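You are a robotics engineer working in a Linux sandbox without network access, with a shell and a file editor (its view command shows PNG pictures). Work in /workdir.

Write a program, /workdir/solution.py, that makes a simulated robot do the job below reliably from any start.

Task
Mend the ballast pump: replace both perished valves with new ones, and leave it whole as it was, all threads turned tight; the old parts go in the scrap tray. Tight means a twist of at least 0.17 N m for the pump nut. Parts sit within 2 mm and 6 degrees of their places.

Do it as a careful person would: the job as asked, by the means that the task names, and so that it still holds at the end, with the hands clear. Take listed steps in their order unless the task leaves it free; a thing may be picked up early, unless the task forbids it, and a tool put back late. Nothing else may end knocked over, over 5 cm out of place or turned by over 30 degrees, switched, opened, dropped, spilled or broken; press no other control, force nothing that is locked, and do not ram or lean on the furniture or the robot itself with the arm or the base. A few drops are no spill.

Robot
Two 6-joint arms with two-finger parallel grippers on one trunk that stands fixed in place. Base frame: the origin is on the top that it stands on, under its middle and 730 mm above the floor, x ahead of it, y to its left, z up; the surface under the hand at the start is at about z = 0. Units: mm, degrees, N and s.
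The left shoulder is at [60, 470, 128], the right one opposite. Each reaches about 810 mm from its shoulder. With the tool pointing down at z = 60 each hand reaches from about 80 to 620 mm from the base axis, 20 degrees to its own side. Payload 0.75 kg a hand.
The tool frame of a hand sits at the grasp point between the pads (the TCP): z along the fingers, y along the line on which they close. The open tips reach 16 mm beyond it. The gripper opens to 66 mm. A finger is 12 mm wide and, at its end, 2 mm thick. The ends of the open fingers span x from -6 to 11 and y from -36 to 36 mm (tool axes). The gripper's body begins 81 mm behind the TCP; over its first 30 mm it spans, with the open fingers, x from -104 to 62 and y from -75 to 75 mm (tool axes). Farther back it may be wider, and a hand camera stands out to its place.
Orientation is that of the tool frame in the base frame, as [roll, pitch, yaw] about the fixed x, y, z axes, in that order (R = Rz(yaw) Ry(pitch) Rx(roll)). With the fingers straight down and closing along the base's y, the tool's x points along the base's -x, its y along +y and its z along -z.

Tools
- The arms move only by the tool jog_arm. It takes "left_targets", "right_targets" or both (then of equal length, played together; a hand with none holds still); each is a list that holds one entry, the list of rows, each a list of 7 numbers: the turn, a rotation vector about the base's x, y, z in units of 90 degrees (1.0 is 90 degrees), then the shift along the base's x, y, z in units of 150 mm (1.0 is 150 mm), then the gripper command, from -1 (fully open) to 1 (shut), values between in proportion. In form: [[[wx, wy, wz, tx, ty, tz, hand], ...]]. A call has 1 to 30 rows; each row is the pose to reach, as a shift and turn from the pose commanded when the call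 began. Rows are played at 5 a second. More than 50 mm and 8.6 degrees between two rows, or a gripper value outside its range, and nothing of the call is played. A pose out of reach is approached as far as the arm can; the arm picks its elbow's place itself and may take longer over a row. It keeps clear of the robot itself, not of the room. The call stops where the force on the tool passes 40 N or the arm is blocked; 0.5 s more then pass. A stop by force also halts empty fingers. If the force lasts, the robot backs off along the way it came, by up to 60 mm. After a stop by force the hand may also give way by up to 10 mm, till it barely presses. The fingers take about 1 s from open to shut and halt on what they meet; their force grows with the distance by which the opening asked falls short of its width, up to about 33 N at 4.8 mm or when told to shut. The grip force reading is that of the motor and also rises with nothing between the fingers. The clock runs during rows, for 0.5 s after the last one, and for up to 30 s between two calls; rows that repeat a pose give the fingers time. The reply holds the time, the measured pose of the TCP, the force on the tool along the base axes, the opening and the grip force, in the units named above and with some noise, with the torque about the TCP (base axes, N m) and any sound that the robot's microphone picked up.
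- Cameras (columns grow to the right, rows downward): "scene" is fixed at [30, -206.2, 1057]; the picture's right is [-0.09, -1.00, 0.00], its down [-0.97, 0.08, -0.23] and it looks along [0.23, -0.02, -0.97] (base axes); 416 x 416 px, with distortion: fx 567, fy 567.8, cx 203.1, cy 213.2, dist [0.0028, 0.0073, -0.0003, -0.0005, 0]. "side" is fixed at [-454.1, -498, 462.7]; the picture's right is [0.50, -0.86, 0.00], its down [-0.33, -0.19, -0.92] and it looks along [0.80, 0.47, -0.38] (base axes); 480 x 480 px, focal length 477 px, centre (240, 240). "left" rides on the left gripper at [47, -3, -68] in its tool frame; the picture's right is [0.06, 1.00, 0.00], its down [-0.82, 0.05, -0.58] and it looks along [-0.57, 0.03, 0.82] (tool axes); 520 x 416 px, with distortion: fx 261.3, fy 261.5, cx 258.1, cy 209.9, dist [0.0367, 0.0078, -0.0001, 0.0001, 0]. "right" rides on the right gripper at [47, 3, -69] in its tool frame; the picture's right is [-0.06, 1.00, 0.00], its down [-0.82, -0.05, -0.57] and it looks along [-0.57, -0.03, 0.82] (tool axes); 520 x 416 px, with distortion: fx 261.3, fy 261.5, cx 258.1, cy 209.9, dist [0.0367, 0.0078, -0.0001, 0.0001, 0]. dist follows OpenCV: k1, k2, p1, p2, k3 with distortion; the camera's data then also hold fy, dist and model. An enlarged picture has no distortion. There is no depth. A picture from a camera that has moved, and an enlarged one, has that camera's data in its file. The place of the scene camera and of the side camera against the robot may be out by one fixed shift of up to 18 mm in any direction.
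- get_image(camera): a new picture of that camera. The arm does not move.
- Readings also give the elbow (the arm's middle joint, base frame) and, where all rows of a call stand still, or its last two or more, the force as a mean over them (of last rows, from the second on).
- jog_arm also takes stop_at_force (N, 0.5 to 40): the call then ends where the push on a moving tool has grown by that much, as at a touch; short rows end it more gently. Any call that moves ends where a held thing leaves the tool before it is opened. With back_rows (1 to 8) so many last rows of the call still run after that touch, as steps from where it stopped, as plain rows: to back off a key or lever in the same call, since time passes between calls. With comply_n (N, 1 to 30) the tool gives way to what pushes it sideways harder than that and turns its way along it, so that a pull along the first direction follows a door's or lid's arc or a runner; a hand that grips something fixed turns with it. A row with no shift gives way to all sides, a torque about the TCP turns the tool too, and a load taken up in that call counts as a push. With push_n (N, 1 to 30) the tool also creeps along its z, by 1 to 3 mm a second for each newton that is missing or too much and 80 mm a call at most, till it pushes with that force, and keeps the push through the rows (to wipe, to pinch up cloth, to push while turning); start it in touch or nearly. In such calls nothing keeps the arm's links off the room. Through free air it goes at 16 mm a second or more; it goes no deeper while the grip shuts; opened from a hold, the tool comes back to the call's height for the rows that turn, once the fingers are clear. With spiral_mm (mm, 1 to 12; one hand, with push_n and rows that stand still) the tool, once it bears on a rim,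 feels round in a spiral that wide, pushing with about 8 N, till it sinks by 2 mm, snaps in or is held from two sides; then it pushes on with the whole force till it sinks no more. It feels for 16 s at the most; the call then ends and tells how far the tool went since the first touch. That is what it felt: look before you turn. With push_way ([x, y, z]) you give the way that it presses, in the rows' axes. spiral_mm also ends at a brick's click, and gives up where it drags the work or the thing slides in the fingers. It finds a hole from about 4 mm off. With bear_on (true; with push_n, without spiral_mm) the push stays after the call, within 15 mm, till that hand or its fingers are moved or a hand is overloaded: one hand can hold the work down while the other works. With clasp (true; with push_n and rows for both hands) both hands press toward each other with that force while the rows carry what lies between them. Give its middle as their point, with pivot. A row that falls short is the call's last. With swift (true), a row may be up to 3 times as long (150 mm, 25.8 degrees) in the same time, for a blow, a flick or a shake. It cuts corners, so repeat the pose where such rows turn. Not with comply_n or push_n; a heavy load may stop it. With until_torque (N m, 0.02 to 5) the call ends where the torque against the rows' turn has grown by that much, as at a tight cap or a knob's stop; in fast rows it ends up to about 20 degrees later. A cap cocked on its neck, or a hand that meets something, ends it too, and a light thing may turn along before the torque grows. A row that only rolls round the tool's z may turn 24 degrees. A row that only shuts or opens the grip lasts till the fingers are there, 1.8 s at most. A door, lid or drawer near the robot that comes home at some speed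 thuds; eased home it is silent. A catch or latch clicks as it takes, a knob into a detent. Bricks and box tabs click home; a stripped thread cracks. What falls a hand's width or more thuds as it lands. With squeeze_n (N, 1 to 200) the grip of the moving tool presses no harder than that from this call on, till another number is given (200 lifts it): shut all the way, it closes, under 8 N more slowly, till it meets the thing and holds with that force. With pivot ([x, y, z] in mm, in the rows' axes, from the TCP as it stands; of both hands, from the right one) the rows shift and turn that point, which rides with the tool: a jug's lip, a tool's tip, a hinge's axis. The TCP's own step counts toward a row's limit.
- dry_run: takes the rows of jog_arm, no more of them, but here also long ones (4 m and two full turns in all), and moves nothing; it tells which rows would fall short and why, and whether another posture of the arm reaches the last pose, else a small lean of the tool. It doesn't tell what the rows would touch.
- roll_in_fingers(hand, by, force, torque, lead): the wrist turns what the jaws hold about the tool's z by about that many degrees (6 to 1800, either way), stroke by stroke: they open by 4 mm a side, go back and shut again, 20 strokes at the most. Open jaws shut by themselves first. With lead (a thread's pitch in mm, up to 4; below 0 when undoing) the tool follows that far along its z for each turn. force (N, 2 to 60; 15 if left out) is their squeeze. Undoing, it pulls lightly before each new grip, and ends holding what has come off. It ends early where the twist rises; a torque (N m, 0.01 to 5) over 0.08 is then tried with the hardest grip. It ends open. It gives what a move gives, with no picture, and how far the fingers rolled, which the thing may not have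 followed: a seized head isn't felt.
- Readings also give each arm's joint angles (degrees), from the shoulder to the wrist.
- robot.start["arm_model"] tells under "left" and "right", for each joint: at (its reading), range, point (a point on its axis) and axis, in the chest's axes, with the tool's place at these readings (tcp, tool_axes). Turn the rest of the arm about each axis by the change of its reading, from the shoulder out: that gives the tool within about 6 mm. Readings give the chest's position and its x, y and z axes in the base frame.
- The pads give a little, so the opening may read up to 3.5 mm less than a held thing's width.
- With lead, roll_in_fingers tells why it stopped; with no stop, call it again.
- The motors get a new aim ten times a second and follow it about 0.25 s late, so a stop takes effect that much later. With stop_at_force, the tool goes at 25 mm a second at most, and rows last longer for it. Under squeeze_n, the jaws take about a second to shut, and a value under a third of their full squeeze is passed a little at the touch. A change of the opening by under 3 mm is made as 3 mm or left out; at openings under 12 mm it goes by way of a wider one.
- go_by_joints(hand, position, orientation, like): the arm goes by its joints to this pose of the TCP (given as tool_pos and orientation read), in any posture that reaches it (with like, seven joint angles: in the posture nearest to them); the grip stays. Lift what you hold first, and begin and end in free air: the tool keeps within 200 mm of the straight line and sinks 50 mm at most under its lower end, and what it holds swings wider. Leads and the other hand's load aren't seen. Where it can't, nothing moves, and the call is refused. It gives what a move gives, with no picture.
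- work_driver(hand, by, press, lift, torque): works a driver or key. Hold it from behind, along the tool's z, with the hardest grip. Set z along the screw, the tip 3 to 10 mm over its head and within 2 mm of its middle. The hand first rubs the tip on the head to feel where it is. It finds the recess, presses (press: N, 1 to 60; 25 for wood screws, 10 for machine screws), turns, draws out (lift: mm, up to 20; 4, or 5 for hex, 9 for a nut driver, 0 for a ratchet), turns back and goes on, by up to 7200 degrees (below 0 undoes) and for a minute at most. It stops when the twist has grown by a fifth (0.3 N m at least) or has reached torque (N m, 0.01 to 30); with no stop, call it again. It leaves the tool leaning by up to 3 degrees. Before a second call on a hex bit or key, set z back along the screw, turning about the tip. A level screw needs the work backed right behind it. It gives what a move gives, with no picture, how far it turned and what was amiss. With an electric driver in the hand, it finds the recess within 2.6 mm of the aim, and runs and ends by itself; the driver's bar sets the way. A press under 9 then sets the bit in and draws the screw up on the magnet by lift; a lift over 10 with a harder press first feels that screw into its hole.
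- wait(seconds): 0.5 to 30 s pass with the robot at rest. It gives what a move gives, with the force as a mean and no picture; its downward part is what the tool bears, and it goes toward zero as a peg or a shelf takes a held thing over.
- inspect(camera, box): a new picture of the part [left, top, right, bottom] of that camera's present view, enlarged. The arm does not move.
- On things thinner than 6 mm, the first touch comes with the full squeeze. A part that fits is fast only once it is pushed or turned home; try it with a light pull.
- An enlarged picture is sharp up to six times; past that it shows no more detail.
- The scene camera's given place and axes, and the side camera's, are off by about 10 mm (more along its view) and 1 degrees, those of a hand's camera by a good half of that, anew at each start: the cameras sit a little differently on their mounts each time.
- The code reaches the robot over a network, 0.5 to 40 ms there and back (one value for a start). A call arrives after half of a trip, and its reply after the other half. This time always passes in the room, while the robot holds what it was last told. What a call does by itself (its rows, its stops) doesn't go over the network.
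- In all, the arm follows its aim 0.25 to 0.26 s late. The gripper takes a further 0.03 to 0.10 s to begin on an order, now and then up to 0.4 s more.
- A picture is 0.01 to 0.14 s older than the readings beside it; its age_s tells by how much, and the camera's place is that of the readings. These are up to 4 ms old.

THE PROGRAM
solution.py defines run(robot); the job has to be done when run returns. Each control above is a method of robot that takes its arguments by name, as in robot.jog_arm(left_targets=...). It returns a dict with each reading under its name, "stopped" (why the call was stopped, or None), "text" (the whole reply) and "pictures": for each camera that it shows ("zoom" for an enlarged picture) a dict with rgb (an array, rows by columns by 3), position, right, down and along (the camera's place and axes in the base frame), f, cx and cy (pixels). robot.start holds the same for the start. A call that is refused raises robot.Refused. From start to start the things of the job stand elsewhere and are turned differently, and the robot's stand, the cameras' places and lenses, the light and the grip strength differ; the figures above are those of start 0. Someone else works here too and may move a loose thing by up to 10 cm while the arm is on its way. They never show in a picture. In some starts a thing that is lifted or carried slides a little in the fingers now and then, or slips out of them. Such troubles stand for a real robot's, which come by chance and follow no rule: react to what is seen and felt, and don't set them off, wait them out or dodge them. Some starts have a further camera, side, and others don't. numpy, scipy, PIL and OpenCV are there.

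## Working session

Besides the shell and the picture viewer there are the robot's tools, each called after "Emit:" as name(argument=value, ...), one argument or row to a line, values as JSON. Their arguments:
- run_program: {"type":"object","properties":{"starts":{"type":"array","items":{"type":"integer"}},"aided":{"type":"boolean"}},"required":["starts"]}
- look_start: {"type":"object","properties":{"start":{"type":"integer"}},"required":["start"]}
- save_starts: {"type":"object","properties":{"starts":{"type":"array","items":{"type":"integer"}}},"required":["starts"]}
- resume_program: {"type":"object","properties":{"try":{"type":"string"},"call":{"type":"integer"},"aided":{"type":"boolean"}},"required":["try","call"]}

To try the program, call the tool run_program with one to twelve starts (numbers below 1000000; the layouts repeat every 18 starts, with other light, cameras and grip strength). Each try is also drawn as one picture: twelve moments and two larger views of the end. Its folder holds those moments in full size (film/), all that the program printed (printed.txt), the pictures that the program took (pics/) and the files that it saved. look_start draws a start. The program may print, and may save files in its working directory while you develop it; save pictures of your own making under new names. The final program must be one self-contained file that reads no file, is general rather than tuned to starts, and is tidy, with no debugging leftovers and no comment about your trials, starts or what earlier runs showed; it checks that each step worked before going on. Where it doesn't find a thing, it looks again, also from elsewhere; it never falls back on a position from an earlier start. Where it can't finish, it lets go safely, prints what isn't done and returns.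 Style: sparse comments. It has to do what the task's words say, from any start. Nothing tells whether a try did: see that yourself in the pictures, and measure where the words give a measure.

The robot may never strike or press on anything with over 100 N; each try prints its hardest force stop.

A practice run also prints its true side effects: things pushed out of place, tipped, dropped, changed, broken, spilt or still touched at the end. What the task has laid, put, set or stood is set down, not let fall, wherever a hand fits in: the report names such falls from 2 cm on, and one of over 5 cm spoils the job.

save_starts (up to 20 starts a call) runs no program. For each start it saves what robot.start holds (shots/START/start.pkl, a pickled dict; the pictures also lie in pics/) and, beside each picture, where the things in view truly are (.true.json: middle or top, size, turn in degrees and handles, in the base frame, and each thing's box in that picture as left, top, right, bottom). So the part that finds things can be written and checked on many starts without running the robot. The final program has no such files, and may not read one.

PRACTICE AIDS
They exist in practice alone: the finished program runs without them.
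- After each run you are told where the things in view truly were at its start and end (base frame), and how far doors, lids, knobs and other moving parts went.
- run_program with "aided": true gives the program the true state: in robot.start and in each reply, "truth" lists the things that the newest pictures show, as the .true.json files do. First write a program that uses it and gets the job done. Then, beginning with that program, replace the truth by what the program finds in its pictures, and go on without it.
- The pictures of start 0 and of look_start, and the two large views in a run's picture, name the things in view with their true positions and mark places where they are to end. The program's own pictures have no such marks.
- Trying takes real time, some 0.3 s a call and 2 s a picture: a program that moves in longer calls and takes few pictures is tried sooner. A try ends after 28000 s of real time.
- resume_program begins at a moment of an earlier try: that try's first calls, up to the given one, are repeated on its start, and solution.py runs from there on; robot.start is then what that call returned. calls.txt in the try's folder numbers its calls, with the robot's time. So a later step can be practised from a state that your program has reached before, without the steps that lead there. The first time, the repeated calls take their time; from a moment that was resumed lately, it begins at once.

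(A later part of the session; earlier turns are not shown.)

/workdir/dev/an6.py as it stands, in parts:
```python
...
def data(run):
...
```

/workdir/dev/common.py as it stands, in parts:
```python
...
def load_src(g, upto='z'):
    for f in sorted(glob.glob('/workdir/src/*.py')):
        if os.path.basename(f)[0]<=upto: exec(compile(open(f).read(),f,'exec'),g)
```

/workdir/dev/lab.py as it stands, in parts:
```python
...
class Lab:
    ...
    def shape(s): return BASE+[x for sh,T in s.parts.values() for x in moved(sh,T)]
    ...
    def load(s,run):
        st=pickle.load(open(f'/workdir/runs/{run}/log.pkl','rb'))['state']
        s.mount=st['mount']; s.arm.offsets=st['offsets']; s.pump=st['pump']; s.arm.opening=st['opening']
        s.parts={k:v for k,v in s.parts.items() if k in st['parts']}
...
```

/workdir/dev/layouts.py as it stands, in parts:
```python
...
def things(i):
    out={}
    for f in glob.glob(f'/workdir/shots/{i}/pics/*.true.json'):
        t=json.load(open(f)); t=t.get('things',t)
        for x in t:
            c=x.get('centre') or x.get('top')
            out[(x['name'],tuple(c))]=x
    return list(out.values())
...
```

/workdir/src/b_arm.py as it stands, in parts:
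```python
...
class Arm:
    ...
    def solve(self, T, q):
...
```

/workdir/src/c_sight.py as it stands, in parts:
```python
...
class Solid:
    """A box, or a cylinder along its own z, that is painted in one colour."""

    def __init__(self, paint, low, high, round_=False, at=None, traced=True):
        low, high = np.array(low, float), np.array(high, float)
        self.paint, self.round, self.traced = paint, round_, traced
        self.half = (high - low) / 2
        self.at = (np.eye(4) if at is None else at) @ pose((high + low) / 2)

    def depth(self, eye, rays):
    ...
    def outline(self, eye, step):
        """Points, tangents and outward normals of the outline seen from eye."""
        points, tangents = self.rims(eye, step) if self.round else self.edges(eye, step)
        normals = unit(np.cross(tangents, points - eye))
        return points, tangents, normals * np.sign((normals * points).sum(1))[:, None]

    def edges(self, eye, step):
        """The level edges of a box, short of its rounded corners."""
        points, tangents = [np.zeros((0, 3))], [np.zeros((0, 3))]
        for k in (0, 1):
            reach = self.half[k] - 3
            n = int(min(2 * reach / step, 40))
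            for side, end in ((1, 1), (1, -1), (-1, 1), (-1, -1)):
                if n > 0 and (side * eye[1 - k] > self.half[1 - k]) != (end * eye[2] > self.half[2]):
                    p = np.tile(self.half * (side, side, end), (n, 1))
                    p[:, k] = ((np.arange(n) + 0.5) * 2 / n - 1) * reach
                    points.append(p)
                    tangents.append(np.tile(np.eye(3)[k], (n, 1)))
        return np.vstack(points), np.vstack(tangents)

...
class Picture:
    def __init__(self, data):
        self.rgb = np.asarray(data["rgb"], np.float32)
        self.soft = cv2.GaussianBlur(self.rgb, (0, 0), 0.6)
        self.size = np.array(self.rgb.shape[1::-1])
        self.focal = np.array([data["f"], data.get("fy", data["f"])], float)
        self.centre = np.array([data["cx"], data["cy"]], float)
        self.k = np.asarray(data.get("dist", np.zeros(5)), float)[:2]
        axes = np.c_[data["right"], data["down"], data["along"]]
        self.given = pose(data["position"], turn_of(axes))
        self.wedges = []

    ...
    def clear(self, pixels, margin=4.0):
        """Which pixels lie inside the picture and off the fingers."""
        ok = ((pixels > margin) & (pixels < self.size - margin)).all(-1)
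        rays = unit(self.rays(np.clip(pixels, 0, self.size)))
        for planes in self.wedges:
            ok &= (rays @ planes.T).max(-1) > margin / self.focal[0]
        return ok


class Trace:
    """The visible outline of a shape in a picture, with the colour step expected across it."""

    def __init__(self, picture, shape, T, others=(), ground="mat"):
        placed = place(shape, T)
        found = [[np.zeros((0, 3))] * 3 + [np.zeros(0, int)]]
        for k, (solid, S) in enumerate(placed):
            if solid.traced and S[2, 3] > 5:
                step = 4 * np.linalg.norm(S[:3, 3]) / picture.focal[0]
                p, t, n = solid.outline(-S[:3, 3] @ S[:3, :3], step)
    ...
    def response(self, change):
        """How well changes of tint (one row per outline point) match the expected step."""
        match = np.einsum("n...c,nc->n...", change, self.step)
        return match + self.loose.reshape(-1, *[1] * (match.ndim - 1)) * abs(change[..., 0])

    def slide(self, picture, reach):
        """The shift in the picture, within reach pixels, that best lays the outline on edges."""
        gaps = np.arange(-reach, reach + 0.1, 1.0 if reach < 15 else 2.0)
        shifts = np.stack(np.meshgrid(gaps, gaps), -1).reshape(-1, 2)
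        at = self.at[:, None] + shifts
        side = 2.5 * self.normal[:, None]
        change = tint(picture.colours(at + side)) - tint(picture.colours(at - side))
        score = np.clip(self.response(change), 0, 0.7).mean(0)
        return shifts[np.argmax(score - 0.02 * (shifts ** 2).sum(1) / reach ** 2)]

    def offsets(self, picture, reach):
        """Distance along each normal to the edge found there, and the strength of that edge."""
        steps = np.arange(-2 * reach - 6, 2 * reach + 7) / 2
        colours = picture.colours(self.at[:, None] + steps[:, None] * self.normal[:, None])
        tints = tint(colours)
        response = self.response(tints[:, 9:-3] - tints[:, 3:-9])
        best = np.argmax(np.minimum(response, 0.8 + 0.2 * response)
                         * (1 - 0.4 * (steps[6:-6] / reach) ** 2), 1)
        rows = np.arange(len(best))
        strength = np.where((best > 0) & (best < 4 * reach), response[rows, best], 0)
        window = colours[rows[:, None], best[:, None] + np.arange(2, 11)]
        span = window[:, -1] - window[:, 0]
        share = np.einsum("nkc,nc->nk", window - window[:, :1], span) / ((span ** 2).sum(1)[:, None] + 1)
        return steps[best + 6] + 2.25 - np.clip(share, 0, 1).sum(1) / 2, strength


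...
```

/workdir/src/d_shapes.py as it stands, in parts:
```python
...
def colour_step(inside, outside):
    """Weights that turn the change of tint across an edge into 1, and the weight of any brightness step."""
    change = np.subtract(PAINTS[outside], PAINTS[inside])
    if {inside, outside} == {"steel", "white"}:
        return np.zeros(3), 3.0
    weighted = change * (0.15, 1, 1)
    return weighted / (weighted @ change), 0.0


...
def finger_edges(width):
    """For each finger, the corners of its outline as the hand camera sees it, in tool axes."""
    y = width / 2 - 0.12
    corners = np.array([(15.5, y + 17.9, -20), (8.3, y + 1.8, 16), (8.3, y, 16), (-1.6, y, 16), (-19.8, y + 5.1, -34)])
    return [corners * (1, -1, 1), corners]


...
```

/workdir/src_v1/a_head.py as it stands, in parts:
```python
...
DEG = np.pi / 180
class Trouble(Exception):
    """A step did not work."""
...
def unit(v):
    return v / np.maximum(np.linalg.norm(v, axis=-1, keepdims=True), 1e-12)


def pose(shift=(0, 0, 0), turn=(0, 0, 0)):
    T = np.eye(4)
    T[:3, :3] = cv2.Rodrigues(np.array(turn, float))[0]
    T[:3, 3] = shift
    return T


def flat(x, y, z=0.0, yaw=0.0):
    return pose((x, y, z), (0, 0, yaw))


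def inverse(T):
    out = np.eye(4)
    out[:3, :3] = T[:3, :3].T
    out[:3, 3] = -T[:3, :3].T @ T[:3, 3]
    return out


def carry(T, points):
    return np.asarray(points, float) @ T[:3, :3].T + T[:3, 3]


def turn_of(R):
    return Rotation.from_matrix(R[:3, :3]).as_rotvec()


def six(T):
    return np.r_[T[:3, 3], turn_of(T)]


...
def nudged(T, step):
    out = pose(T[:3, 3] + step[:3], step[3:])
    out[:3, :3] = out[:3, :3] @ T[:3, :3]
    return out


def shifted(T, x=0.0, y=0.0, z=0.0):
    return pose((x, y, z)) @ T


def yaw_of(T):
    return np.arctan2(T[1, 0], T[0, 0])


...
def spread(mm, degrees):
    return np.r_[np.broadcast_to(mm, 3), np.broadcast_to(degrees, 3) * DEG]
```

```bash
cd /workdir && mkdir -p old && cp -r src old/src_v2 && cp dev/lab.py old/ && rm -r src_v1 && rm src/c_sight.py src/d_shapes.py && cat > src/c_solids.py <<'E'


# ---------------------------------------------------------------- solids

class Solid:
    """A box, or a cylinder along its own z, that is painted in one colour."""

    def __init__(self, paint, half, at, round_=False, traced=True):
        self.paint, self.half, self.at, self.round, self.traced = paint, half, at, round_, traced

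    def depth(self, eye, rays):
        """How far along each ray the solid begins."""
        eye, rays = carry(inverse(self.at), eye), rays @ self.at[:3, :3]
        rays = np.where(abs(rays) < 1e-9, 1e-9, rays)
        a, b = (-self.half - eye) / rays, (self.half - eye) / rays
        near, far = np.minimum(a, b), np.maximum(a, b)
        if self.round:
            qa = (rays[:, :2] ** 2).sum(1)
            qb = rays[:, :2] @ eye[:2]
            disc = qb ** 2 - qa * (eye[:2] @ eye[:2] - self.half[0] ** 2)
            root = np.sqrt(np.maximum(disc, 0))
            enter = np.where(disc > 0, np.maximum(near[:, 2], (-qb - root) / qa), np.inf)
            leave = np.minimum(far[:, 2], (-qb + root) / qa)
        else:
            enter, leave = near.max(1), far.min(1)
        return np.where((enter <= leave) & (enter > 0), enter, np.inf)

    def distance(self, points):
        """Signed distance of points from the surface."""
        points = carry(inverse(self.at), points)
        beyond = abs(points) - self.half
        if self.round:
            beyond = np.stack([np.hypot(points[..., 0], points[..., 1]) - self.half[0], beyond[..., 2]], -1)
        return np.linalg.norm(np.maximum(beyond, 0), axis=-1) + np.minimum(beyond.max(-1), 0)

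    def outline(self, eye, step):
        """Points, tangents and outward normals of the outline seen from eye."""
        eye = carry(inverse(self.at), eye)
        points, tangents = self.rims(eye, step) if self.round else self.edges(eye, step)
        normals = unit(np.cross(tangents, points - eye))
        normals *= np.sign((normals * points).sum(1))[:, None]
        return carry(self.at, points), tangents @ self.at[:3, :3].T, normals @ self.at[:3, :3].T

    def edges(self, eye, step):
        """The level edges of a box, short of its rounded corners."""
        points, tangents = [np.zeros((0, 3))], [np.zeros((0, 3))]
        for k in (0, 1):
            reach = self.half[k] - 3
            n = int(min(2 * reach / step, 40))
            for side, end in ((1, 1), (1, -1), (-1, 1), (-1, -1)):
                if n > 0 and (side * eye[1 - k] > self.half[1 - k]) != (end * eye[2] > self.half[2]):
                    p = np.tile(self.half * (side, side, end), (n, 1))
                    p[:, k] = ((np.arange(n) + 0.5) * 2 / n - 1) * reach
                    points.append(p)
                    tangents.append(np.tile(np.eye(3)[k], (n, 1)))
        return np.vstack(points), np.vstack(tangents)

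    def rims(self, eye, step):
        radius, _, height = self.half
        n = int(np.clip(2 * np.pi * radius / step, 16, 48))
        angle = np.arange(n) * 2 * np.pi / n
        out = np.c_[np.cos(angle), np.sin(angle), np.zeros(n)]
        points, tangents = [], []
        for end in (1, -1):
            keep = (out @ eye > radius) != (end * eye[2] > height)
            points.append(out[keep] * radius + (0, 0, end * height))
            tangents.append(np.cross([0, 0, 1], out[keep]))
        off = np.hypot(*eye[:2])
        n = int(min(2 * height * off / np.linalg.norm(eye) / step, 20))
        if n and off > radius:
            z = ((np.arange(n) + 0.5) * 2 / n - 1) * height
            for side in (1, -1):
                a = np.arctan2(eye[1], eye[0]) + side * np.arccos(radius / off)
                points.append(np.c_[np.full(n, np.cos(a) * radius), np.full(n, np.sin(a) * radius), z])
                tangents.append(np.tile([0.0, 0, 1], (n, 1)))
        return np.vstack(points), np.vstack(tangents)


def block(paint, x, y, z, at=np.eye(4), **more):
    low, high = np.array([x, y, z], float).T
    return Solid(paint, (high - low) / 2, at @ pose((high + low) / 2), **more)


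def rod(paint, x, y, radius, z, **more):
    return block(paint, (x - radius, x + radius), (y - radius, y + radius), z, round_=True, **more)


def moved(shape, T):
    return [Solid(s.paint, s.half, T @ s.at, s.round, s.traced) for s in shape]


def cast(solids, eye, rays):
    """Index of the solid that each ray meets first (-1: none)."""
    depths = [solid.depth(eye, rays.reshape(-1, 3)) for solid in solids]
    return (np.argmin([np.full(rays[..., 0].size, 1e9), *depths], 0) - 1).reshape(rays.shape[:-1])


def distance(solids, points):
    return np.min([solid.distance(points) for solid in solids], 0)


def corners(shape):
    return np.vstack([carry(solid.at, lattice(*[(-h, h) for h in solid.half])) for solid in shape])


# Log brightness, log red/green and log blue/green, each against the mat's.
PAINTS = {
    "mat": (0, 0, 0), "wood": (-0.17, 0.33, -0.14), "black": (-1.0, 0.18, 0.1), "hole": (-1.9, 0.15, 0.1),
    "green": (-0.73, -0.58, -0.2), "white": (0.21, 0.18, 0.1), "steel": (0, 0.15, 0.15),
    "brass": (-0.2, 0.26, -0.22), "orange": (-0.5, 0.92, -0.5), "red": (-0.44, 0.9, 0.07),
    "brown": (-1.0, 0.41, -0.04),
}

ALONG_X = pose(turn=(0, np.pi / 2, 0))
STUDS, SOCKETS = (-45.0, 45.0), (-17.0, 17.0)
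STUD_TOP, BODY_TOP = 101.0, 45.0


def holes(places, radius, z):
    return [rod("hole", 0, y, radius, (z - 0.1, z + 0.05)) for y in places]


def valve(paint):
    return [rod(paint, 0, 0, 8, (0, 16.5)), block(paint, (-2, 2), (-3.3, 3.3), (16.5, 23), traced=False)]


# The pump's frame lies on the bench between the studs, with x toward the motor.
PUMP = [block("wood", (-34.3, 81.2), (-65.7, 65.7), (0, 8.8)),
        block("black", (-22.5, 22.5), (-55.5, 55.5), (8.8, 42), traced=False),
        block("black", (-23, 23), (-56, 56), (42, BODY_TOP)),
        rod("steel", 0, 0, 16, (20, 72), at=pose((0, 0, 26)) @ ALONG_X, traced=False),
        *[rod("steel", 0, y, 3, (BODY_TOP, STUD_TOP), traced=False) for y in STUDS]]
PLATE = [block("green", (-21, 21), (-55, 55), (0, 14)), *holes(SOCKETS, 5, 14), *holes(STUDS, 3.5, 14)]
HEAD = [block("white", (-21, 21), (-55, 55), (0, 22)), *holes(STUDS, 3.5, 22),
        *[rod("brass", 0, y, 4, (-39, -21), at=pose((0, 0, 11)) @ ALONG_X, traced=False) for y in SOCKETS]]
BAR = [block("steel", (-10, 10), (-55, 55), (0, 9))]
NUT = [rod("brass", 0, 0, 12, (0, 13))]
TRAY = [block("red", (-55, 55), (-42.5, 42.5), (0, 4)),
        *[block("red", (x - 3, x + 3), (-42.5, 42.5), (4, 22)) for x in (-52, 52)],
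        *[block("red", (-55, 55), (y - 3, y + 3), (4, 22)) for y in (-39.5, 39.5)]]
ROBOT = [rod("black", 0, 0, 55, (0, 60)), rod("black", 0, 0, 42, (0, 220)),
         rod("black", 60, -470, 130, (0, 25)), rod("black", 60, -470, 90, (0, 260))]
E
cat > src/d_sight.py <<'E'


# ---------------------------------------------------------------- pictures

def tint(rgb):
    r, g, b = np.moveaxis(np.log(rgb + 6.0), -1, 0)
    return np.stack([(r + g + b) / 3, r - g, b - g], -1)


def mat_tint(pictures):
    """The commonest greenish tint."""
    tints = np.vstack([tint(picture.soft[::4, ::4]).reshape(-1, 3) for picture in pictures])
    tints = tints[(tints[:, 1] + tints[:, 2] < -0.12) & (tints[:, 0] > 3.8)]
    if len(tints) < 100:
        raise Trouble("the mat is not in view")
    centre = np.median(tints, 0)
    for width in (0.15, 0.08, 0.04):
        weight = np.exp(-((tints - centre)[:, 1:] ** 2).sum(1) / width ** 2)
        centre = weight @ tints / weight.sum()
    return centre


def resemblance(tints, paint):
    """From 0 to 1: how like the paint these tints are."""
    mean = np.array(PAINTS[paint])
    width = np.r_[0.7, 0.05 + 0.2 * abs(mean[1:])]
    return np.exp(-(((tints - mean) / width) ** 2).sum(-1) / 2)


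def colour_step(inside, outside):
    """Weights that turn the change of tint across an edge into 1, and the weight of any brightness step."""
    if {inside, outside} == {"steel", "white"}:
        return np.zeros(3), 3.0
    change = np.subtract(PAINTS[outside], PAINTS[inside])
    weighted = change * (0.15, 1, 1)
    return weighted / (weighted @ change), 0.0


class Picture:
    def __init__(self, data):
        self.soft = cv2.GaussianBlur(np.asarray(data["rgb"], np.float32), (0, 0), 0.6)
        self.size = np.array(self.soft.shape[1::-1])
        self.focal = np.array([data["f"], data.get("fy", data["f"])], float)
        self.centre = np.array([data["cx"], data["cy"]], float)
        self.k = np.asarray(data.get("dist", np.zeros(5)), float)[:2]
        self.camera = pose(data["position"], turn_of(np.c_[data["right"], data["down"], data["along"]]))
        self.mat = np.zeros(3)
        self.wedges = []

    @property
    def eye(self):
        return self.camera[:3, 3]

    def pixels(self, points):
        points = carry(inverse(self.camera), points)
        x = points[..., :2] / np.maximum(points[..., 2:], 1e-3)
        r2 = np.minimum((x ** 2).sum(-1, keepdims=True), 9)
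        return x * (1 + self.k[0] * r2 + self.k[1] * r2 ** 2) * self.focal + self.centre

    def rays(self, pixels):
        x = bent = (np.asarray(pixels, float) - self.centre) / self.focal
        for _ in range(4):
            r2 = (x ** 2).sum(-1, keepdims=True)
            x = bent / (1 + self.k[0] * r2 + self.k[1] * r2 ** 2)
        return unit(np.concatenate([x, np.ones_like(x[..., :1])], -1)) @ self.camera[:3, :3].T

    def ground(self, pixels, z):
        """Where the pixels' rays come down to height z."""
        rays = self.rays(pixels)
        return self.eye + rays * (z - self.eye[2]) / np.minimum(rays[..., 2:], -0.05)

    def colours(self, pixels):
        at = np.clip(pixels - 0.5, -1, 2000).astype(np.float32).reshape(len(pixels), -1, 2)
        found = cv2.remap(self.soft, at[..., 0], at[..., 1], cv2.INTER_LINEAR, borderMode=cv2.BORDER_REPLICATE)
        return found.reshape(*pixels.shape[:-1], 3)

    def tints(self, pixels):
        return tint(self.colours(pixels)) - self.mat

    def clear(self, pixels, margin=4.0):
        """Which pixels lie inside the picture and off the fingers."""
        ok = ((pixels > margin) & (pixels < self.size - margin)).all(-1)
        rays = self.rays(np.clip(pixels, 0, self.size)) @ self.camera[:3, :3]
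        for planes in self.wedges:
            ok &= (rays @ planes.T).max(-1) > margin / self.focal[0]
        return ok


class Trace:
    """The visible outline of a shape in a picture, with the colour step expected across it."""

    def __init__(self, picture, shape, T, others):
        solids, found = moved(shape, T), []
        for k, solid in enumerate(solids):
            if solid.traced:
                step = 4 * np.linalg.norm(solid.at[:3, 3] - picture.eye) / picture.focal[0]
                p, t, n = solid.outline(picture.eye, step)
                found.append([p, t, n, np.full(len(p), k)])
        p, t, n, owner = map(np.concatenate, zip(*found))
        at = picture.pixels(p)
        along = unit(picture.pixels(p + 0.1 * t) - at)
        normal = np.c_[along[:, 1], -along[:, 0]]
        normal *= np.sign(((picture.pixels(p + 0.1 * n) - at) * normal).sum(1))[:, None]
        keep = picture.clear(at)
        p, at, normal, owner = p[keep], at[keep], normal[keep], owner[keep]

        solids += list(others)
        probes = at[:, None] + np.array([-3, -1.2, 1.2, 3])[:, None] * normal[:, None]
        met = cast(solids, picture.eye, picture.rays(probes))
        seen = np.array([solid.paint for solid in solids] + ["mat"])[met]
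        keep = ((met[:, 1] == owner) & (seen[:, 0] == seen[:, 1]) & (seen[:, 2] == seen[:, 3])
                & (seen[:, 1] != seen[:, 2]))
        self.points, self.at, self.normal = carry(inverse(T), p[keep]), at[keep], normal[keep]
        steps = [colour_step(*sides) for sides in seen[keep, 1:3]]
        self.step = np.array([step[0] for step in steps]).reshape(-1, 3)
        self.loose = np.array([step[1] for step in steps])

    def response(self, change):
        """How well changes of tint (one row per outline point) match the expected step."""
        return np.einsum("nkc,nc->nk", change, self.step) + self.loose[:, None] * abs(change[..., 0])

    def slide(self, picture, reach):
        """The shift in the picture, within reach pixels, that best lays the outline on edges."""
        shifts = lattice(*[np.arange(-reach, reach + 0.1, 1.0 if reach < 15 else 2.0)] * 2)
        at, side = self.at[:, None] + shifts, 2.5 * self.normal[:, None]
        score = np.clip(self.response(picture.tints(at + side) - picture.tints(at - side)), 0, 0.7).mean(0)
        return shifts[np.argmax(score - 0.02 * (shifts ** 2).sum(1) / reach ** 2)]

    def offsets(self, picture, reach):
        """Distance along each normal to the edge found there, and the strength of that edge."""
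        steps = np.arange(-2 * reach - 6, 2 * reach + 7) / 2
        colours = picture.colours(self.at[:, None] + steps[:, None] * self.normal[:, None])
        tints = tint(colours)
        response = self.response(tints[:, 9:-3] - tints[:, 3:-9])
        best = np.argmax(np.minimum(response, 0.8 + 0.2 * response) * (1 - 0.4 * (steps[6:-6] / reach) ** 2), 1)
        rows = np.arange(len(best))
        strength = np.where((best > 0) & (best < 4 * reach), response[rows, best], 0)
        window = colours[rows[:, None], best[:, None] + np.arange(2, 11)]
        span = window[:, -1] - window[:, 0]
        share = np.einsum("nkc,nc->nk", window - window[:, :1], span) / ((span ** 2).sum(1)[:, None] + 1)
        return steps[best + 6] + 2.25 - np.clip(share, 0, 1).sum(1) / 2, strength


class Fit:
    """The pose of a shape that lays its outline on the picture's edges.

    slack is the uncertainty of guess along and about the shape's own axes; count is the
    number of outline points that found their edge, and share their part of all."""

    def __init__(self, picture, shape, guess, slack, others=(), reach=8):
        self.pose, self.share, self.count = guess, 0.0, 0
        self.guess, self.prior = guess, np.diag(1 / slack ** 2)
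        for span in (reach, 6, 4, 3, 3) if reach > 6 else (reach, 3, 3):
            trace = self.trace = Trace(picture, shape, self.pose, others)
            if len(trace.at) < 8:
                return
            if span > 6:
                offsets = trace.normal @ trace.slide(picture, reach)
                self.settle(picture, offsets, np.ones(len(offsets)), 3 + abs(offsets).max(), stiff=True)
            else:
                offsets, strength = trace.offsets(picture, span)
                weight = np.clip((strength - 0.12) / 0.4, 0, 1)
                miss = self.settle(picture, offsets, weight, max(span / 4, 0.6))
        self.good = (weight > 0.1) & (abs(miss) < 1.0)
        self.share, self.count = self.good.mean(), int(self.good.sum())

    def settle(self, picture, offsets, weight, width, stiff=False):
        trace = self.trace
        aim = (trace.at * trace.normal).sum(1) + offsets
        noise = 0.35 * np.sqrt(1 + len(aim) / 30)
        prior = self.prior + (np.diag(1 / spread(1e3, 1.0) ** 2) if stiff else 0)

        def misses(step):
            points = carry(self.pose @ pose(step[:3], step[3:]), trace.points)
            return (picture.pixels(points) * trace.normal).sum(1) - aim

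        for scale in (3, 3, 1, 1, 1, 1):
            miss, slope = linearised(misses, np.zeros(6))
            w = weight / (1 + (miss / (scale * width)) ** 2) ** 2 / noise ** 2
            pull = (slope.T * w) @ miss + prior @ six(inverse(self.guess) @ self.pose)
            step = -np.linalg.solve((slope.T * w) @ slope + prior, pull)
            self.pose = self.pose @ pose(step[:3], step[3:])
        return misses(np.zeros(6))


def likeness(picture, shape, T, others=(), reach=0.0):
    """How well the colours agree with the shape at T, shifted by up to reach mm; and that shifted pose."""
    solids = moved(shape, T)
    box = picture.pixels(corners(solids))
    low, high = np.clip([box.min(0), box.max(0)], 0, picture.size)
    margin = 2 + 0.12 * (high - low).max()
    pixels = lattice(*np.linspace(low - margin, high + margin, 26).T)
    pixels = pixels[picture.clear(pixels)]
    met = cast(solids + list(others), picture.eye, picture.rays(pixels))
    own = (met >= 0) & (met < len(solids))
    if own.sum() < 25:
        return 0.0, T
    middle = solids[0].at[:3, 3]
    moves = lattice(*[np.linspace(-reach, reach, 11 if reach else 1)] * 2, [0])
    tints = picture.tints(pixels[:, None] + picture.pixels(middle + moves) - picture.pixels(middle))
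    paints = np.array([solid.paint for solid in solids])[met[own]]
    names, counts = np.unique(paints[paints != "hole"], return_counts=True)
    inside = [resemblance(tints[own][paints == name], name).mean(0) for name in names]
    score = np.average(inside, 0, np.sqrt(counts))
    if (met < 0).any():
        score -= resemblance(tints[met < 0], solids[0].paint).mean(0)
    return score.max(), shifted(T, *moves[score.argmax()])


def sightings(picture, shape, rests, others=()):
    """Poses in which the shape may stand in the picture, each with its likeness.

    rests are the poses to try, at the origin; they are moved to each patch of the shape's main colour."""
    main = shape[0]
    pixels = lattice(*[np.arange(n) + 0.5 for n in picture.size[::-1]])[:, ::-1].reshape(*picture.size[::-1], 2)
    tints = picture.tints(pixels)
    mask = (resemblance(tints, main.paint) > 0.3) & picture.clear(pixels, 1)
    mask = cv2.morphologyEx(mask.astype(np.uint8), cv2.MORPH_OPEN, np.ones((2, 2)))
    _, labels, stats, centres = cv2.connectedComponentsWithStats(mask)
    size = np.ptp(corners(shape), axis=0)
    found = []
    for label in range(1, len(stats)):
        middle = picture.ground(centres[label] + 0.5, (rests[0] @ main.at)[2, 3])
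        scale = picture.focal[0] / np.linalg.norm(middle - picture.eye)
        if not (0.15 < stats[label, 4] / (size[0] * size[1] * scale ** 2) < 5 and in_reach(middle)):
            continue
        patch = (labels == label).astype(np.uint8)
        border = cv2.dilate(patch, np.ones((13, 13))) > cv2.dilate(patch, np.ones((5, 5)))
        if not others and resemblance(tints[border], "mat").mean() < 0.15:
            continue
        poses = [shifted(rest, *(middle - (rest @ main.at)[:3, 3])[:2]) for rest in rests]
        found.append(max((likeness(picture, shape, T, others, 0.25 * size.max()) for T in poses), key=lambda s: s[0]))
    return found


def in_reach(point):
    return -90 < point[0] < 520 and -480 < point[1] < 160


# ---------------------------------------------------------------- the hand

def finger_edges(width):
    """For each finger, the corners of its outline as the hand camera sees it, in tool axes."""
    y = width / 2 - 0.12
    points = np.array([(15.5, y + 17.9, -20), (8.3, y + 1.8, 16), (8.3, y, 16), (-1.6, y, 16), (-19.8, y + 5.1, -34)])
    return [points * (1, -1, 1), points]


def finger_wedges(mount, width):
    wedges = []
    for points in finger_edges(width):
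        seen = carry(inverse(mount), points)
        planes = unit(np.cross(seen[:-1], seen[1:]))
        wedges.append(planes * -np.sign(planes @ seen.mean(0))[:, None])
    return wedges


def hull(opening):
    """Points on the underside of the hand, in tool axes."""
    levels = [(16, (-2, 9), 2), (6, (-6, 11), 6.5), (-6, (-10, 2, 13), 12), (-20, (-15, 0, 16), 18),
              (-40, (-22, 0, 20), 27), (-60, (-25, 0, 23), 35)]
    finger = np.vstack([lattice(xs, opening / 2 + np.array([1.6 - z / 10, out]), [z]) for z, xs, out in levels])
    body = lattice(np.linspace(-104, 62, 14), np.linspace(-75, 75, 13), [-81])
    return np.vstack([finger, finger * (1, -1, 1), body, lattice((35, 60), (-18, 0, 24), [-60])])


def fit_mount(pictures, width, nominal):
    """The hand camera's pose on the tool, from the outline of the fingers in its pictures."""
    def outline(error):
        pictures[0].camera = nudged(nominal, error)
        points, normals = [], []
        for sign, edge in zip((-1, 1), finger_edges(width)):
            for k, n in ((0, 30), (2, 8), (3, 30)):
                share = np.linspace(0.06, 0.94, n)[:, None] + np.array([0, 0.01])[:, None, None]
                at, ahead = pictures[0].pixels(edge[k] + share * (edge[k + 1] - edge[k]))
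                points.append(at)
                normals.append(unit(ahead - at)[:, ::-1] * (-sign, sign))
        return np.vstack(points), np.vstack(normals)

    slack, error = spread(6, 0.5), np.zeros(6)
    for reach in (45, 30, 16, 8, 4, 2, 2):
        at, normal = outline(error)
        steps = np.arange(-2 * reach - 6, 2 * reach + 7) / 2
        across = at[:, None] + steps[:, None] * normal[:, None]
        grey = np.median([picture.colours(across).mean(-1) for picture in pictures], 0)
        rise = np.log(grey[:, 10:-2] + 8) - np.log(grey[:, 2:-10] + 8)
        best = rise.argmax(1)
        window = np.take_along_axis(grey, best[:, None] + np.arange(1, 12), 1)
        share = (window - window[:, :1]) / np.maximum(window[:, -1:] - window[:, :1], 1)
        edge = at + normal * (steps[best + 6] + 2.75 - np.clip(share, 0, 1).sum(1) / 2)[:, None]
        ok = (rise.max(1) > 0.3) & pictures[0].clear(edge, 5)
        for scale in (2.0, 1.0, 0.4, 0.2):
            miss, slope = linearised(lambda e: ((outline(e)[0] - edge) * normal).sum(1)[ok], error)
            w = 4 / (1 + (miss / (scale * reach)) ** 2) ** 2
            error = error - np.linalg.solve((slope.T * w) @ slope + np.diag(slack ** -2.0),
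                                            (slope.T * w) @ miss + error / slack ** 2)
    if (abs(miss) < 0.8).sum() < 0.5 * len(at):
        raise Trouble("the fingers are not seen clearly")
    return nudged(nominal, error)
E
cat >> src/a_head.py <<'E'


def lattice(*axes):
    return np.stack(np.meshgrid(*axes, indexing="ij"), -1).reshape(-1, len(axes)).astype(float)


def linearised(function, x):
    value = function(x)
    return value, np.stack([function(x + d) - value for d in np.eye(len(x)) * 1e-5], 1) / 1e-5
E
cat > dev/t_scene.py <<'E'
import sys,time; sys.path.insert(0,'/workdir/dev')
from common import *
load_src(globals(),'d')
from layouts import things
WHOLE=PUMP+moved(PLATE,flat(0,0,45))+moved(HEAD,flat(0,0,59))+moved(BAR,flat(0,0,81))+[s for y in STUDS for s in moved(NUT,flat(0,y,90))]
for i in range(18):
    S=pickle.load(open(f'/workdir/shots/{i}/start.pkl','rb')); T=things(i)
    for cam in ('scene',):
        p=Picture(S['pictures'][cam]); p.mat=mat_tint([p]); t=time.time()
        f=lambda L:[(round(s,2),int(P[0,3]),int(P[1,3]),int(yaw_of(P)/DEG)) for s,P in sorted(L,key=lambda s:-s[0])[:3]]
        print(i,cam,[x['centre'][:2] for x in T if x['name']=='valve plate'],f(sightings(p,WHOLE,[flat(0,0,0,a*DEG) for a in range(0,360,15)])),'tray',f(sightings(p,TRAY,[flat(0,0,0,a*DEG) for a in range(0,180,10)])),'v',f(sightings(p,valve('orange'),[flat(0,0)])),'%.1fs'%(time.time()-t))
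E
python3 dev/t_scene.py | sed 's/np.float64//g'
```

```text
0 scene [[270.0, -100.0]] [((0.6), 240, -92, 0)] tray [((0.79), 38, -246, 119)] v [((0.4), 333, -41, 0), ((0.38), 106, -38, 0)] 0.5s
1 scene [[220.0, -100.0]] [((0.59), 221, -102, 0)] tray [((0.77), 238, -324, 150)] v [((0.35), 333, -66, 0), ((0.32), 230, -5, 0)] 0.6s
2 scene [[320.0, -100.0]] [((0.56), 344, -94, 0), ((0.46), 347, -101, 0)] tray [((0.69), 310, -236, 160)] v [((0.2), 337, 0, 0), ((0.2), 321, 39, 0)] 0.8s
3 scene [[220.0, -100.0]] [((0.62), 236, -89, 0)] tray [((0.61), 304, -322, 100)] v [((0.49), 28, -147, 0), ((0.37), 332, 23, 0)] 0.5s
4 scene [[220.0, -100.0]] [((0.53), 221, -100, 0)] tray [((0.7), 240, -314, 70)] v [((0.47), 139, -120, 0), ((0.42), 203, -6, 0)] 0.5s
5 scene [[220.0, -100.0]] [((0.57), 231, -103, 0)] tray [((0.78), 309, -319, 40)] v [((0.2), 193, -271, 0), ((0.17), 265, 22, 0)] 0.5s
6 scene [[270.0, -100.0]] [((0.56), 300, -120, 0)] tray [((0.57), 249, -265, 110)] v [((0.14), 201, -173, 0)] 0.5s
7 scene [[320.0, -100.0]] [((0.56), 313, -92, 0)] tray [((0.68), 397, -294, 110)] v [((0.45), 235, -113, 0), ((0.42), 210, -293, 0)] 0.5s
8 scene [[220.0, -100.0]] [((0.6), 227, -68, 0), ((0.33), 221, -54, 0)] tray [((0.78), 272, -319, 160)] v [((0.25), 104, -104, 0), ((0.24), 148, -37, 0)] 0.7s
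9 scene [[270.0, -150.0]] [((0.54), 270, -178, 0), ((0.27), 281, 127, 59)] tray [((0.67), 115, -188, 100)] v [((0.32), 209, -167, 0), ((0.29), 193, -41, 0), ((0.28), 191, -38, 0)] 0.7s
10 scene [[320.0, -100.0]] [((0.59), 310, -95, 0), ((0.52), 312, -104, 0)] tray [((0.77), 317, -250, 0)] v [((0.17), 367, 26, 0), ((0.14), 100, -212, 0)] 0.7s
11 scene [[220.0, -100.0]] [((0.56), 197, -88, 0)] tray [((0.78), 211, -272, 100)] v [((0.25), -33, -118, 0), ((0.24), 105, -218, 0)] 0.5s
12 scene [[320.0, -100.0]] [((0.54), 312, -101, 0)] tray [((0.7), 342, -319, 70)] v [((0.38), 201, -45, 0), ((0.33), 178, -140, 0)] 0.5s
13 scene [[320.0, -100.0]] [((0.59), 327, -118, 0)] tray [((0.62), 309, -292, 80)] v [((0.39), 205, -190, 0), ((0.38), 223, -322, 0)] 0.5s
14 scene [[220.0, -100.0]] [((0.55), 212, -123, 0)] tray [((0.61), 228, -316, 80)] v [((0.24), 312, -295, 0), ((0.15), 142, -71, 0)] 0.5s
15 scene [[320.0, -150.0]] [((0.63), 304, -157, 0), ((0.42), 305, -149, 0), ((0.32), 310, 166, -30)] tray [((0.76), 294, -311, 160)] v [((0.26), 146, -318, 0), ((0.25), 136, -154, 0)] 0.9s
16 scene [[320.0, -150.0]] [((0.59), 333, -158, 0), ((0.32), 335, 181, -45)] tray [((0.76), 386, -387, 59)] v [((0.34), 268, -88, 0), ((0.27), 162, -229, 0)] 0.7s
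17 scene [[320.0, -100.0]] [((0.58), 322, -98, 0)] tray [((0.47), 319, -255, 70)] v [((0.39), 381, 4, 0), ((0.32), 150, -16, 0)] 0.5s
```

```bash
cd /workdir && ls && ls src dev old runs && cat mk.sh && cat src/a_head.py src/b_arm.py
```

```text
dev
mk.sh
mont.py
old
pics
runs
shots
solution.py
src
start0
dev:
an1.py
an2.py
an3.py
an4.py
an5.py
an6.py
an7.py
colours.py
common.py
dims2.py
e1.py
e2.py
e3.py
e4.py
e5.py
e6.py
e7.py
e8.py
exp_base.py
fing.py
kin.py
lab.py
layouts.py
plot.py
pumpdim.py
t_mount.py
t_scene.py
views.pkl

old:
lab.py
src_v2

runs:
002_start17
003_start0
004_start0
005_start0
005_start1
005_start12
005_start14
005_start15
005_start2
005_start3
005_start7
006_start1
007_start1
007_start12
007_start3
008_start1
009_start12
009_start14
009_start15
010_start12
010_start14
010_start15
011_start14
011_start15
012_start14

src:
a_head.py
b_arm.py
c_solids.py
d_sight.py
#!/bin/bash
cd /workdir; cat src/[a-d]_*.py dev/lab.py dev/$1.py > solution.py; python3 -c "import ast;ast.parse(open('solution.py').read())"
"""Mend the ballast pump with the right arm.

The hand camera is fitted to shape models of the fingers, the pump and its parts; every
grip and every placing is aimed by these fits and checked afterwards.
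Units: mm, N and, unless a name says degrees, radians. Poses are 4 x 4 matrices.
"""
import cv2
import numpy as np
from scipy.spatial.transform import Rotation

DEG = np.pi / 180


class Trouble(Exception):
    """A step did not work."""


# ---------------------------------------------------------------- geometry

def unit(v):
    return v / np.maximum(np.linalg.norm(v, axis=-1, keepdims=True), 1e-12)


def pose(shift=(0, 0, 0), turn=(0, 0, 0)):
    T = np.eye(4)
    T[:3, :3] = cv2.Rodrigues(np.array(turn, float))[0]
    T[:3, 3] = shift
    return T


def flat(x, y, z=0.0, yaw=0.0):
    return pose((x, y, z), (0, 0, yaw))


def inverse(T):
    out = np.eye(4)
    out[:3, :3] = T[:3, :3].T
    out[:3, 3] = -T[:3, :3].T @ T[:3, 3]
    return out


def carry(T, points):
    return np.asarray(points, float) @ T[:3, :3].T + T[:3, 3]


def turn_of(R):
    return Rotation.from_matrix(R[:3, :3]).as_rotvec()


def six(T):
    return np.r_[T[:3, 3], turn_of(T)]


def gap(A, B):
    """Shift and turn from pose A to pose B, in the axes that both are given in."""
    return np.r_[B[:3, 3] - A[:3, 3], turn_of(B[:3, :3] @ A[:3, :3].T)]


def nudged(T, step):
    out = pose(T[:3, 3] + step[:3], step[3:])
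    out[:3, :3] = out[:3, :3] @ T[:3, :3]
    return out


def shifted(T, x=0.0, y=0.0, z=0.0):
    return pose((x, y, z)) @ T


def yaw_of(T):
    return np.arctan2(T[1, 0], T[0, 0])


def tilt_of(T):
    return np.arccos(np.clip(abs(T[2, 2]), 0, 1))


def wrap(angle, period=2 * np.pi):
    return (angle + period / 2) % period - period / 2


def downward(x, y, z, yaw):
    """Tool pose with the fingers down; yaw is the heading of the camera's side of the hand."""
    return flat(x, y, z, yaw) @ np.diag([1.0, -1, -1, 1])


def spread(mm, degrees):
    return np.r_[np.broadcast_to(mm, 3), np.broadcast_to(degrees, 3) * DEG]


def lattice(*axes):
    return np.stack(np.meshgrid(*axes, indexing="ij"), -1).reshape(-1, len(axes)).astype(float)


def linearised(function, x):
    value = function(x)
    return value, np.stack([function(x + d) - value for d in np.eye(len(x)) * 1e-5], 1) / 1e-5


# ---------------------------------------------------------------- the arm

JOINTS = [0, 1, 3, 4, 5, 6]
FRICTION = np.array([0.12, 0.95, 0.28, 0.04, 0.08, 0.08]) * DEG
LEAN = pose((-0.57, 0.31, 0), (-0.19 * DEG, -0.26 * DEG, 0))
OPEN = 66.0


class Arm:
    """One arm, moved along straight lines with the joints' friction allowed for."""

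    def __init__(self, robot, side):
        self.robot, self.side = robot, side
        model = robot.start["arm_model"][side]
        axes = np.array(robot.start["chest axes"], float).T
        chest = pose(robot.start["chest position"], turn_of(axes))
        self.points = carry(chest, np.array(model["point"])[JOINTS])
        self.axes = unit(np.array(model["axis"], float)[JOINTS]) @ chest[:3, :3].T
        self.rest = np.array(model["at"], float)[JOINTS] * DEG
        self.limits = np.array(model["range"], float)[JOINTS] * DEG
        self.tool = chest @ pose(model["tcp"], turn_of(np.array(model["tool_axes"], float).T))
        self.offsets = np.zeros(6)
        self.opening = OPEN
        self.read(robot.start)
        self.aim = self.solve(downward(*self.pose[:3, 3], yaw_of(self.pose)) @ LEAN, self.q)
        self.sag = self.q - self.aim

    def chain(self, q):
        T, columns = np.eye(4), []
        for point, axis, angle in zip(self.points, self.axes, q - self.rest):
            columns.append((carry(T, point), T[:3, :3] @ axis))
            link = pose(turn=axis * angle)
            link[:3, 3] = point - link[:3, :3] @ point
            T = T @ link
        T = T @ self.tool
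        points, axes = map(np.array, zip(*columns))
        return T, np.c_[np.cross(axes, T[:3, 3] - points), axes].T

    def solve(self, T, q):
        for _ in range(30):
            now, slope = self.chain(q)
            step = np.linalg.lstsq(slope, gap(now, T), rcond=None)[0]
            q = q + step * min(1, 0.4 / max(abs(step).max(), 1e-9))
            if abs(step).max() < 1e-5:
                return q
        raise Trouble("a pose is out of reach")

    def read(self, reply):
        def value(name):
            return np.array(reply[f"{self.side}_{name}"], float)

        q = value("joint angles")[JOINTS] * DEG
        told = pose(value("tool_pos"), Rotation.from_euler("xyz", value("orientation"), degrees=True).as_rotvec())
        now, slope = self.chain(q)
        weight = 1 / spread(0.08, 0.05)
        rows = np.vstack([slope * weight[:, None], np.eye(6) / (0.05 * DEG)])
        self.q = q + np.linalg.lstsq(rows, np.r_[gap(now, told) * weight, np.zeros(6)], rcond=None)[0]
        self.force, self.moment = value("wrist_force"), value("moment")
        self.width, self.squeeze = float(value("width")), float(value("gripper_force"))
        self.reply = reply

    @property
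    def pose(self):
        return self.chain(self.q + self.offsets)[0]

    def line(self, target, step, start=None):
        """Joint angles along the straight way to target; the wrist rolls the way that its range allows."""
        q = self.q + self.offsets if start is None else start
        start = self.chain(q)[0]
        heading = [np.arctan2(*(T[:2, 3] - self.points[0, :2])[::-1]) for T in (start, target)]
        swing = wrap(heading[1] - heading[0])
        sense = np.sign(self.chain(q)[1][5, 5])
        roll = wrap(q[5] + sense * (yaw_of(target) - yaw_of(start) - swing)) - q[5]
        spin = sense * roll + swing
        rest = gap(nudged(start, np.r_[0, 0, 0, 0, 0, spin]), target)
        n = int(max(1, np.ceil(np.linalg.norm(rest[:3]) / step),
                    np.ceil((abs(spin) + np.linalg.norm(rest[3:])) / (7 * DEG))))
        way = []
        for share in np.arange(1, n + 1) / n:
            q = self.solve(nudged(nudged(start, np.r_[0, 0, 0, 0, 0, spin * share]), rest * share), q)
            way.append(q)
        return way

    def reaches(self, target, margin=6 * DEG):
        try:
            q = self.line(target, 80)[-1] - self.offsets
        except Trouble:
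            return False
        return bool(((q > self.limits[:, 0] + margin) & (q < self.limits[:, 1] - margin)).all())

    def play(self, way, hold=2, free=True, **options):
        """Follow joint angles; each joint is led by its friction in the direction that it moves."""
        aim, last, sense, aims = self.aim, self.q, np.zeros(6), []
        for q in way:
            q = np.clip(q - self.offsets, self.limits[:, 0] + 2 * DEG, self.limits[:, 1] - 2 * DEG)
            moves = abs(q - last) > 0.03 * DEG
            sense, last = np.where(moves, np.sign(q - last), sense), np.where(moves, q, last)
            aim = np.where(moves, q - self.sag + sense * FRICTION, aim)
            aims.append(aim)
        before = self.q
        stopped = self.jog(aims + aims[-1:] * hold, **options)
        if free and hold and not stopped:
            lag = self.q - self.aim
            slid = (self.q - before) * sense > 0.15 * DEG
            self.sag = np.where(slid, lag + sense * FRICTION, np.clip(self.sag, lag - FRICTION, lag + FRICTION))
        return stopped

    def jog(self, aims, **options):
        origin, *poses = [self.chain(aim)[0] @ inverse(LEAN) for aim in (self.aim, *aims)]
        steps, grip = [gap(origin, T) for T in poses], 1 - 2 * self.opening / OPEN
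        rows = [[*map(float, step[3:] / (90 * DEG)), *map(float, step[:3] / 150), grip] for step in steps]
        self.read(self.robot.jog_arm(**{f"{self.side}_targets": [rows]}, **options))
        stopped = self.reply["stopped"]
        self.aim = self.solve(self.chain(self.q)[0] @ LEAN, self.q) if stopped else aims[-1]
        return stopped

    def move(self, *targets, step=30.0, hold=2, **options):
        way = []
        for target in targets:
            way += self.line(target, step, way[-1] if way else None)
        while way:
            part, way = way[:26], way[26:]
            stopped = self.play(part, 0 if way else hold, **options)
            if stopped:
                return stopped
        return None

    def settle(self, target, within=0.5, tries=6):
        """Move in free air until the tool is within so many mm sideways."""
        for _ in range(tries):
            miss = gap(self.pose, target)
            if (np.hypot(*miss[:2]) < within and abs(miss[2]) < 2.5 * within
                    and np.linalg.norm(miss[3:]) < max(within, 0.5) * DEG):
                return True
            if self.move(target):
                return False
        return False

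    def roll(self, angle, step=22 * DEG, **options):
        """Turn the last joint alone, to this angle."""
        change = np.r_[np.zeros(5), angle - self.q[5]]
        n = int(np.ceil(abs(change[5]) / step))
        return self.jog([self.aim + change * min(k + 1, n) / n for k in range(n + 1)], **options)

    def grip(self, opening, **options):
        self.opening = float(np.clip(opening, 0, OPEN))
        self.jog([self.aim] * 3, **options)
        return self.width
```

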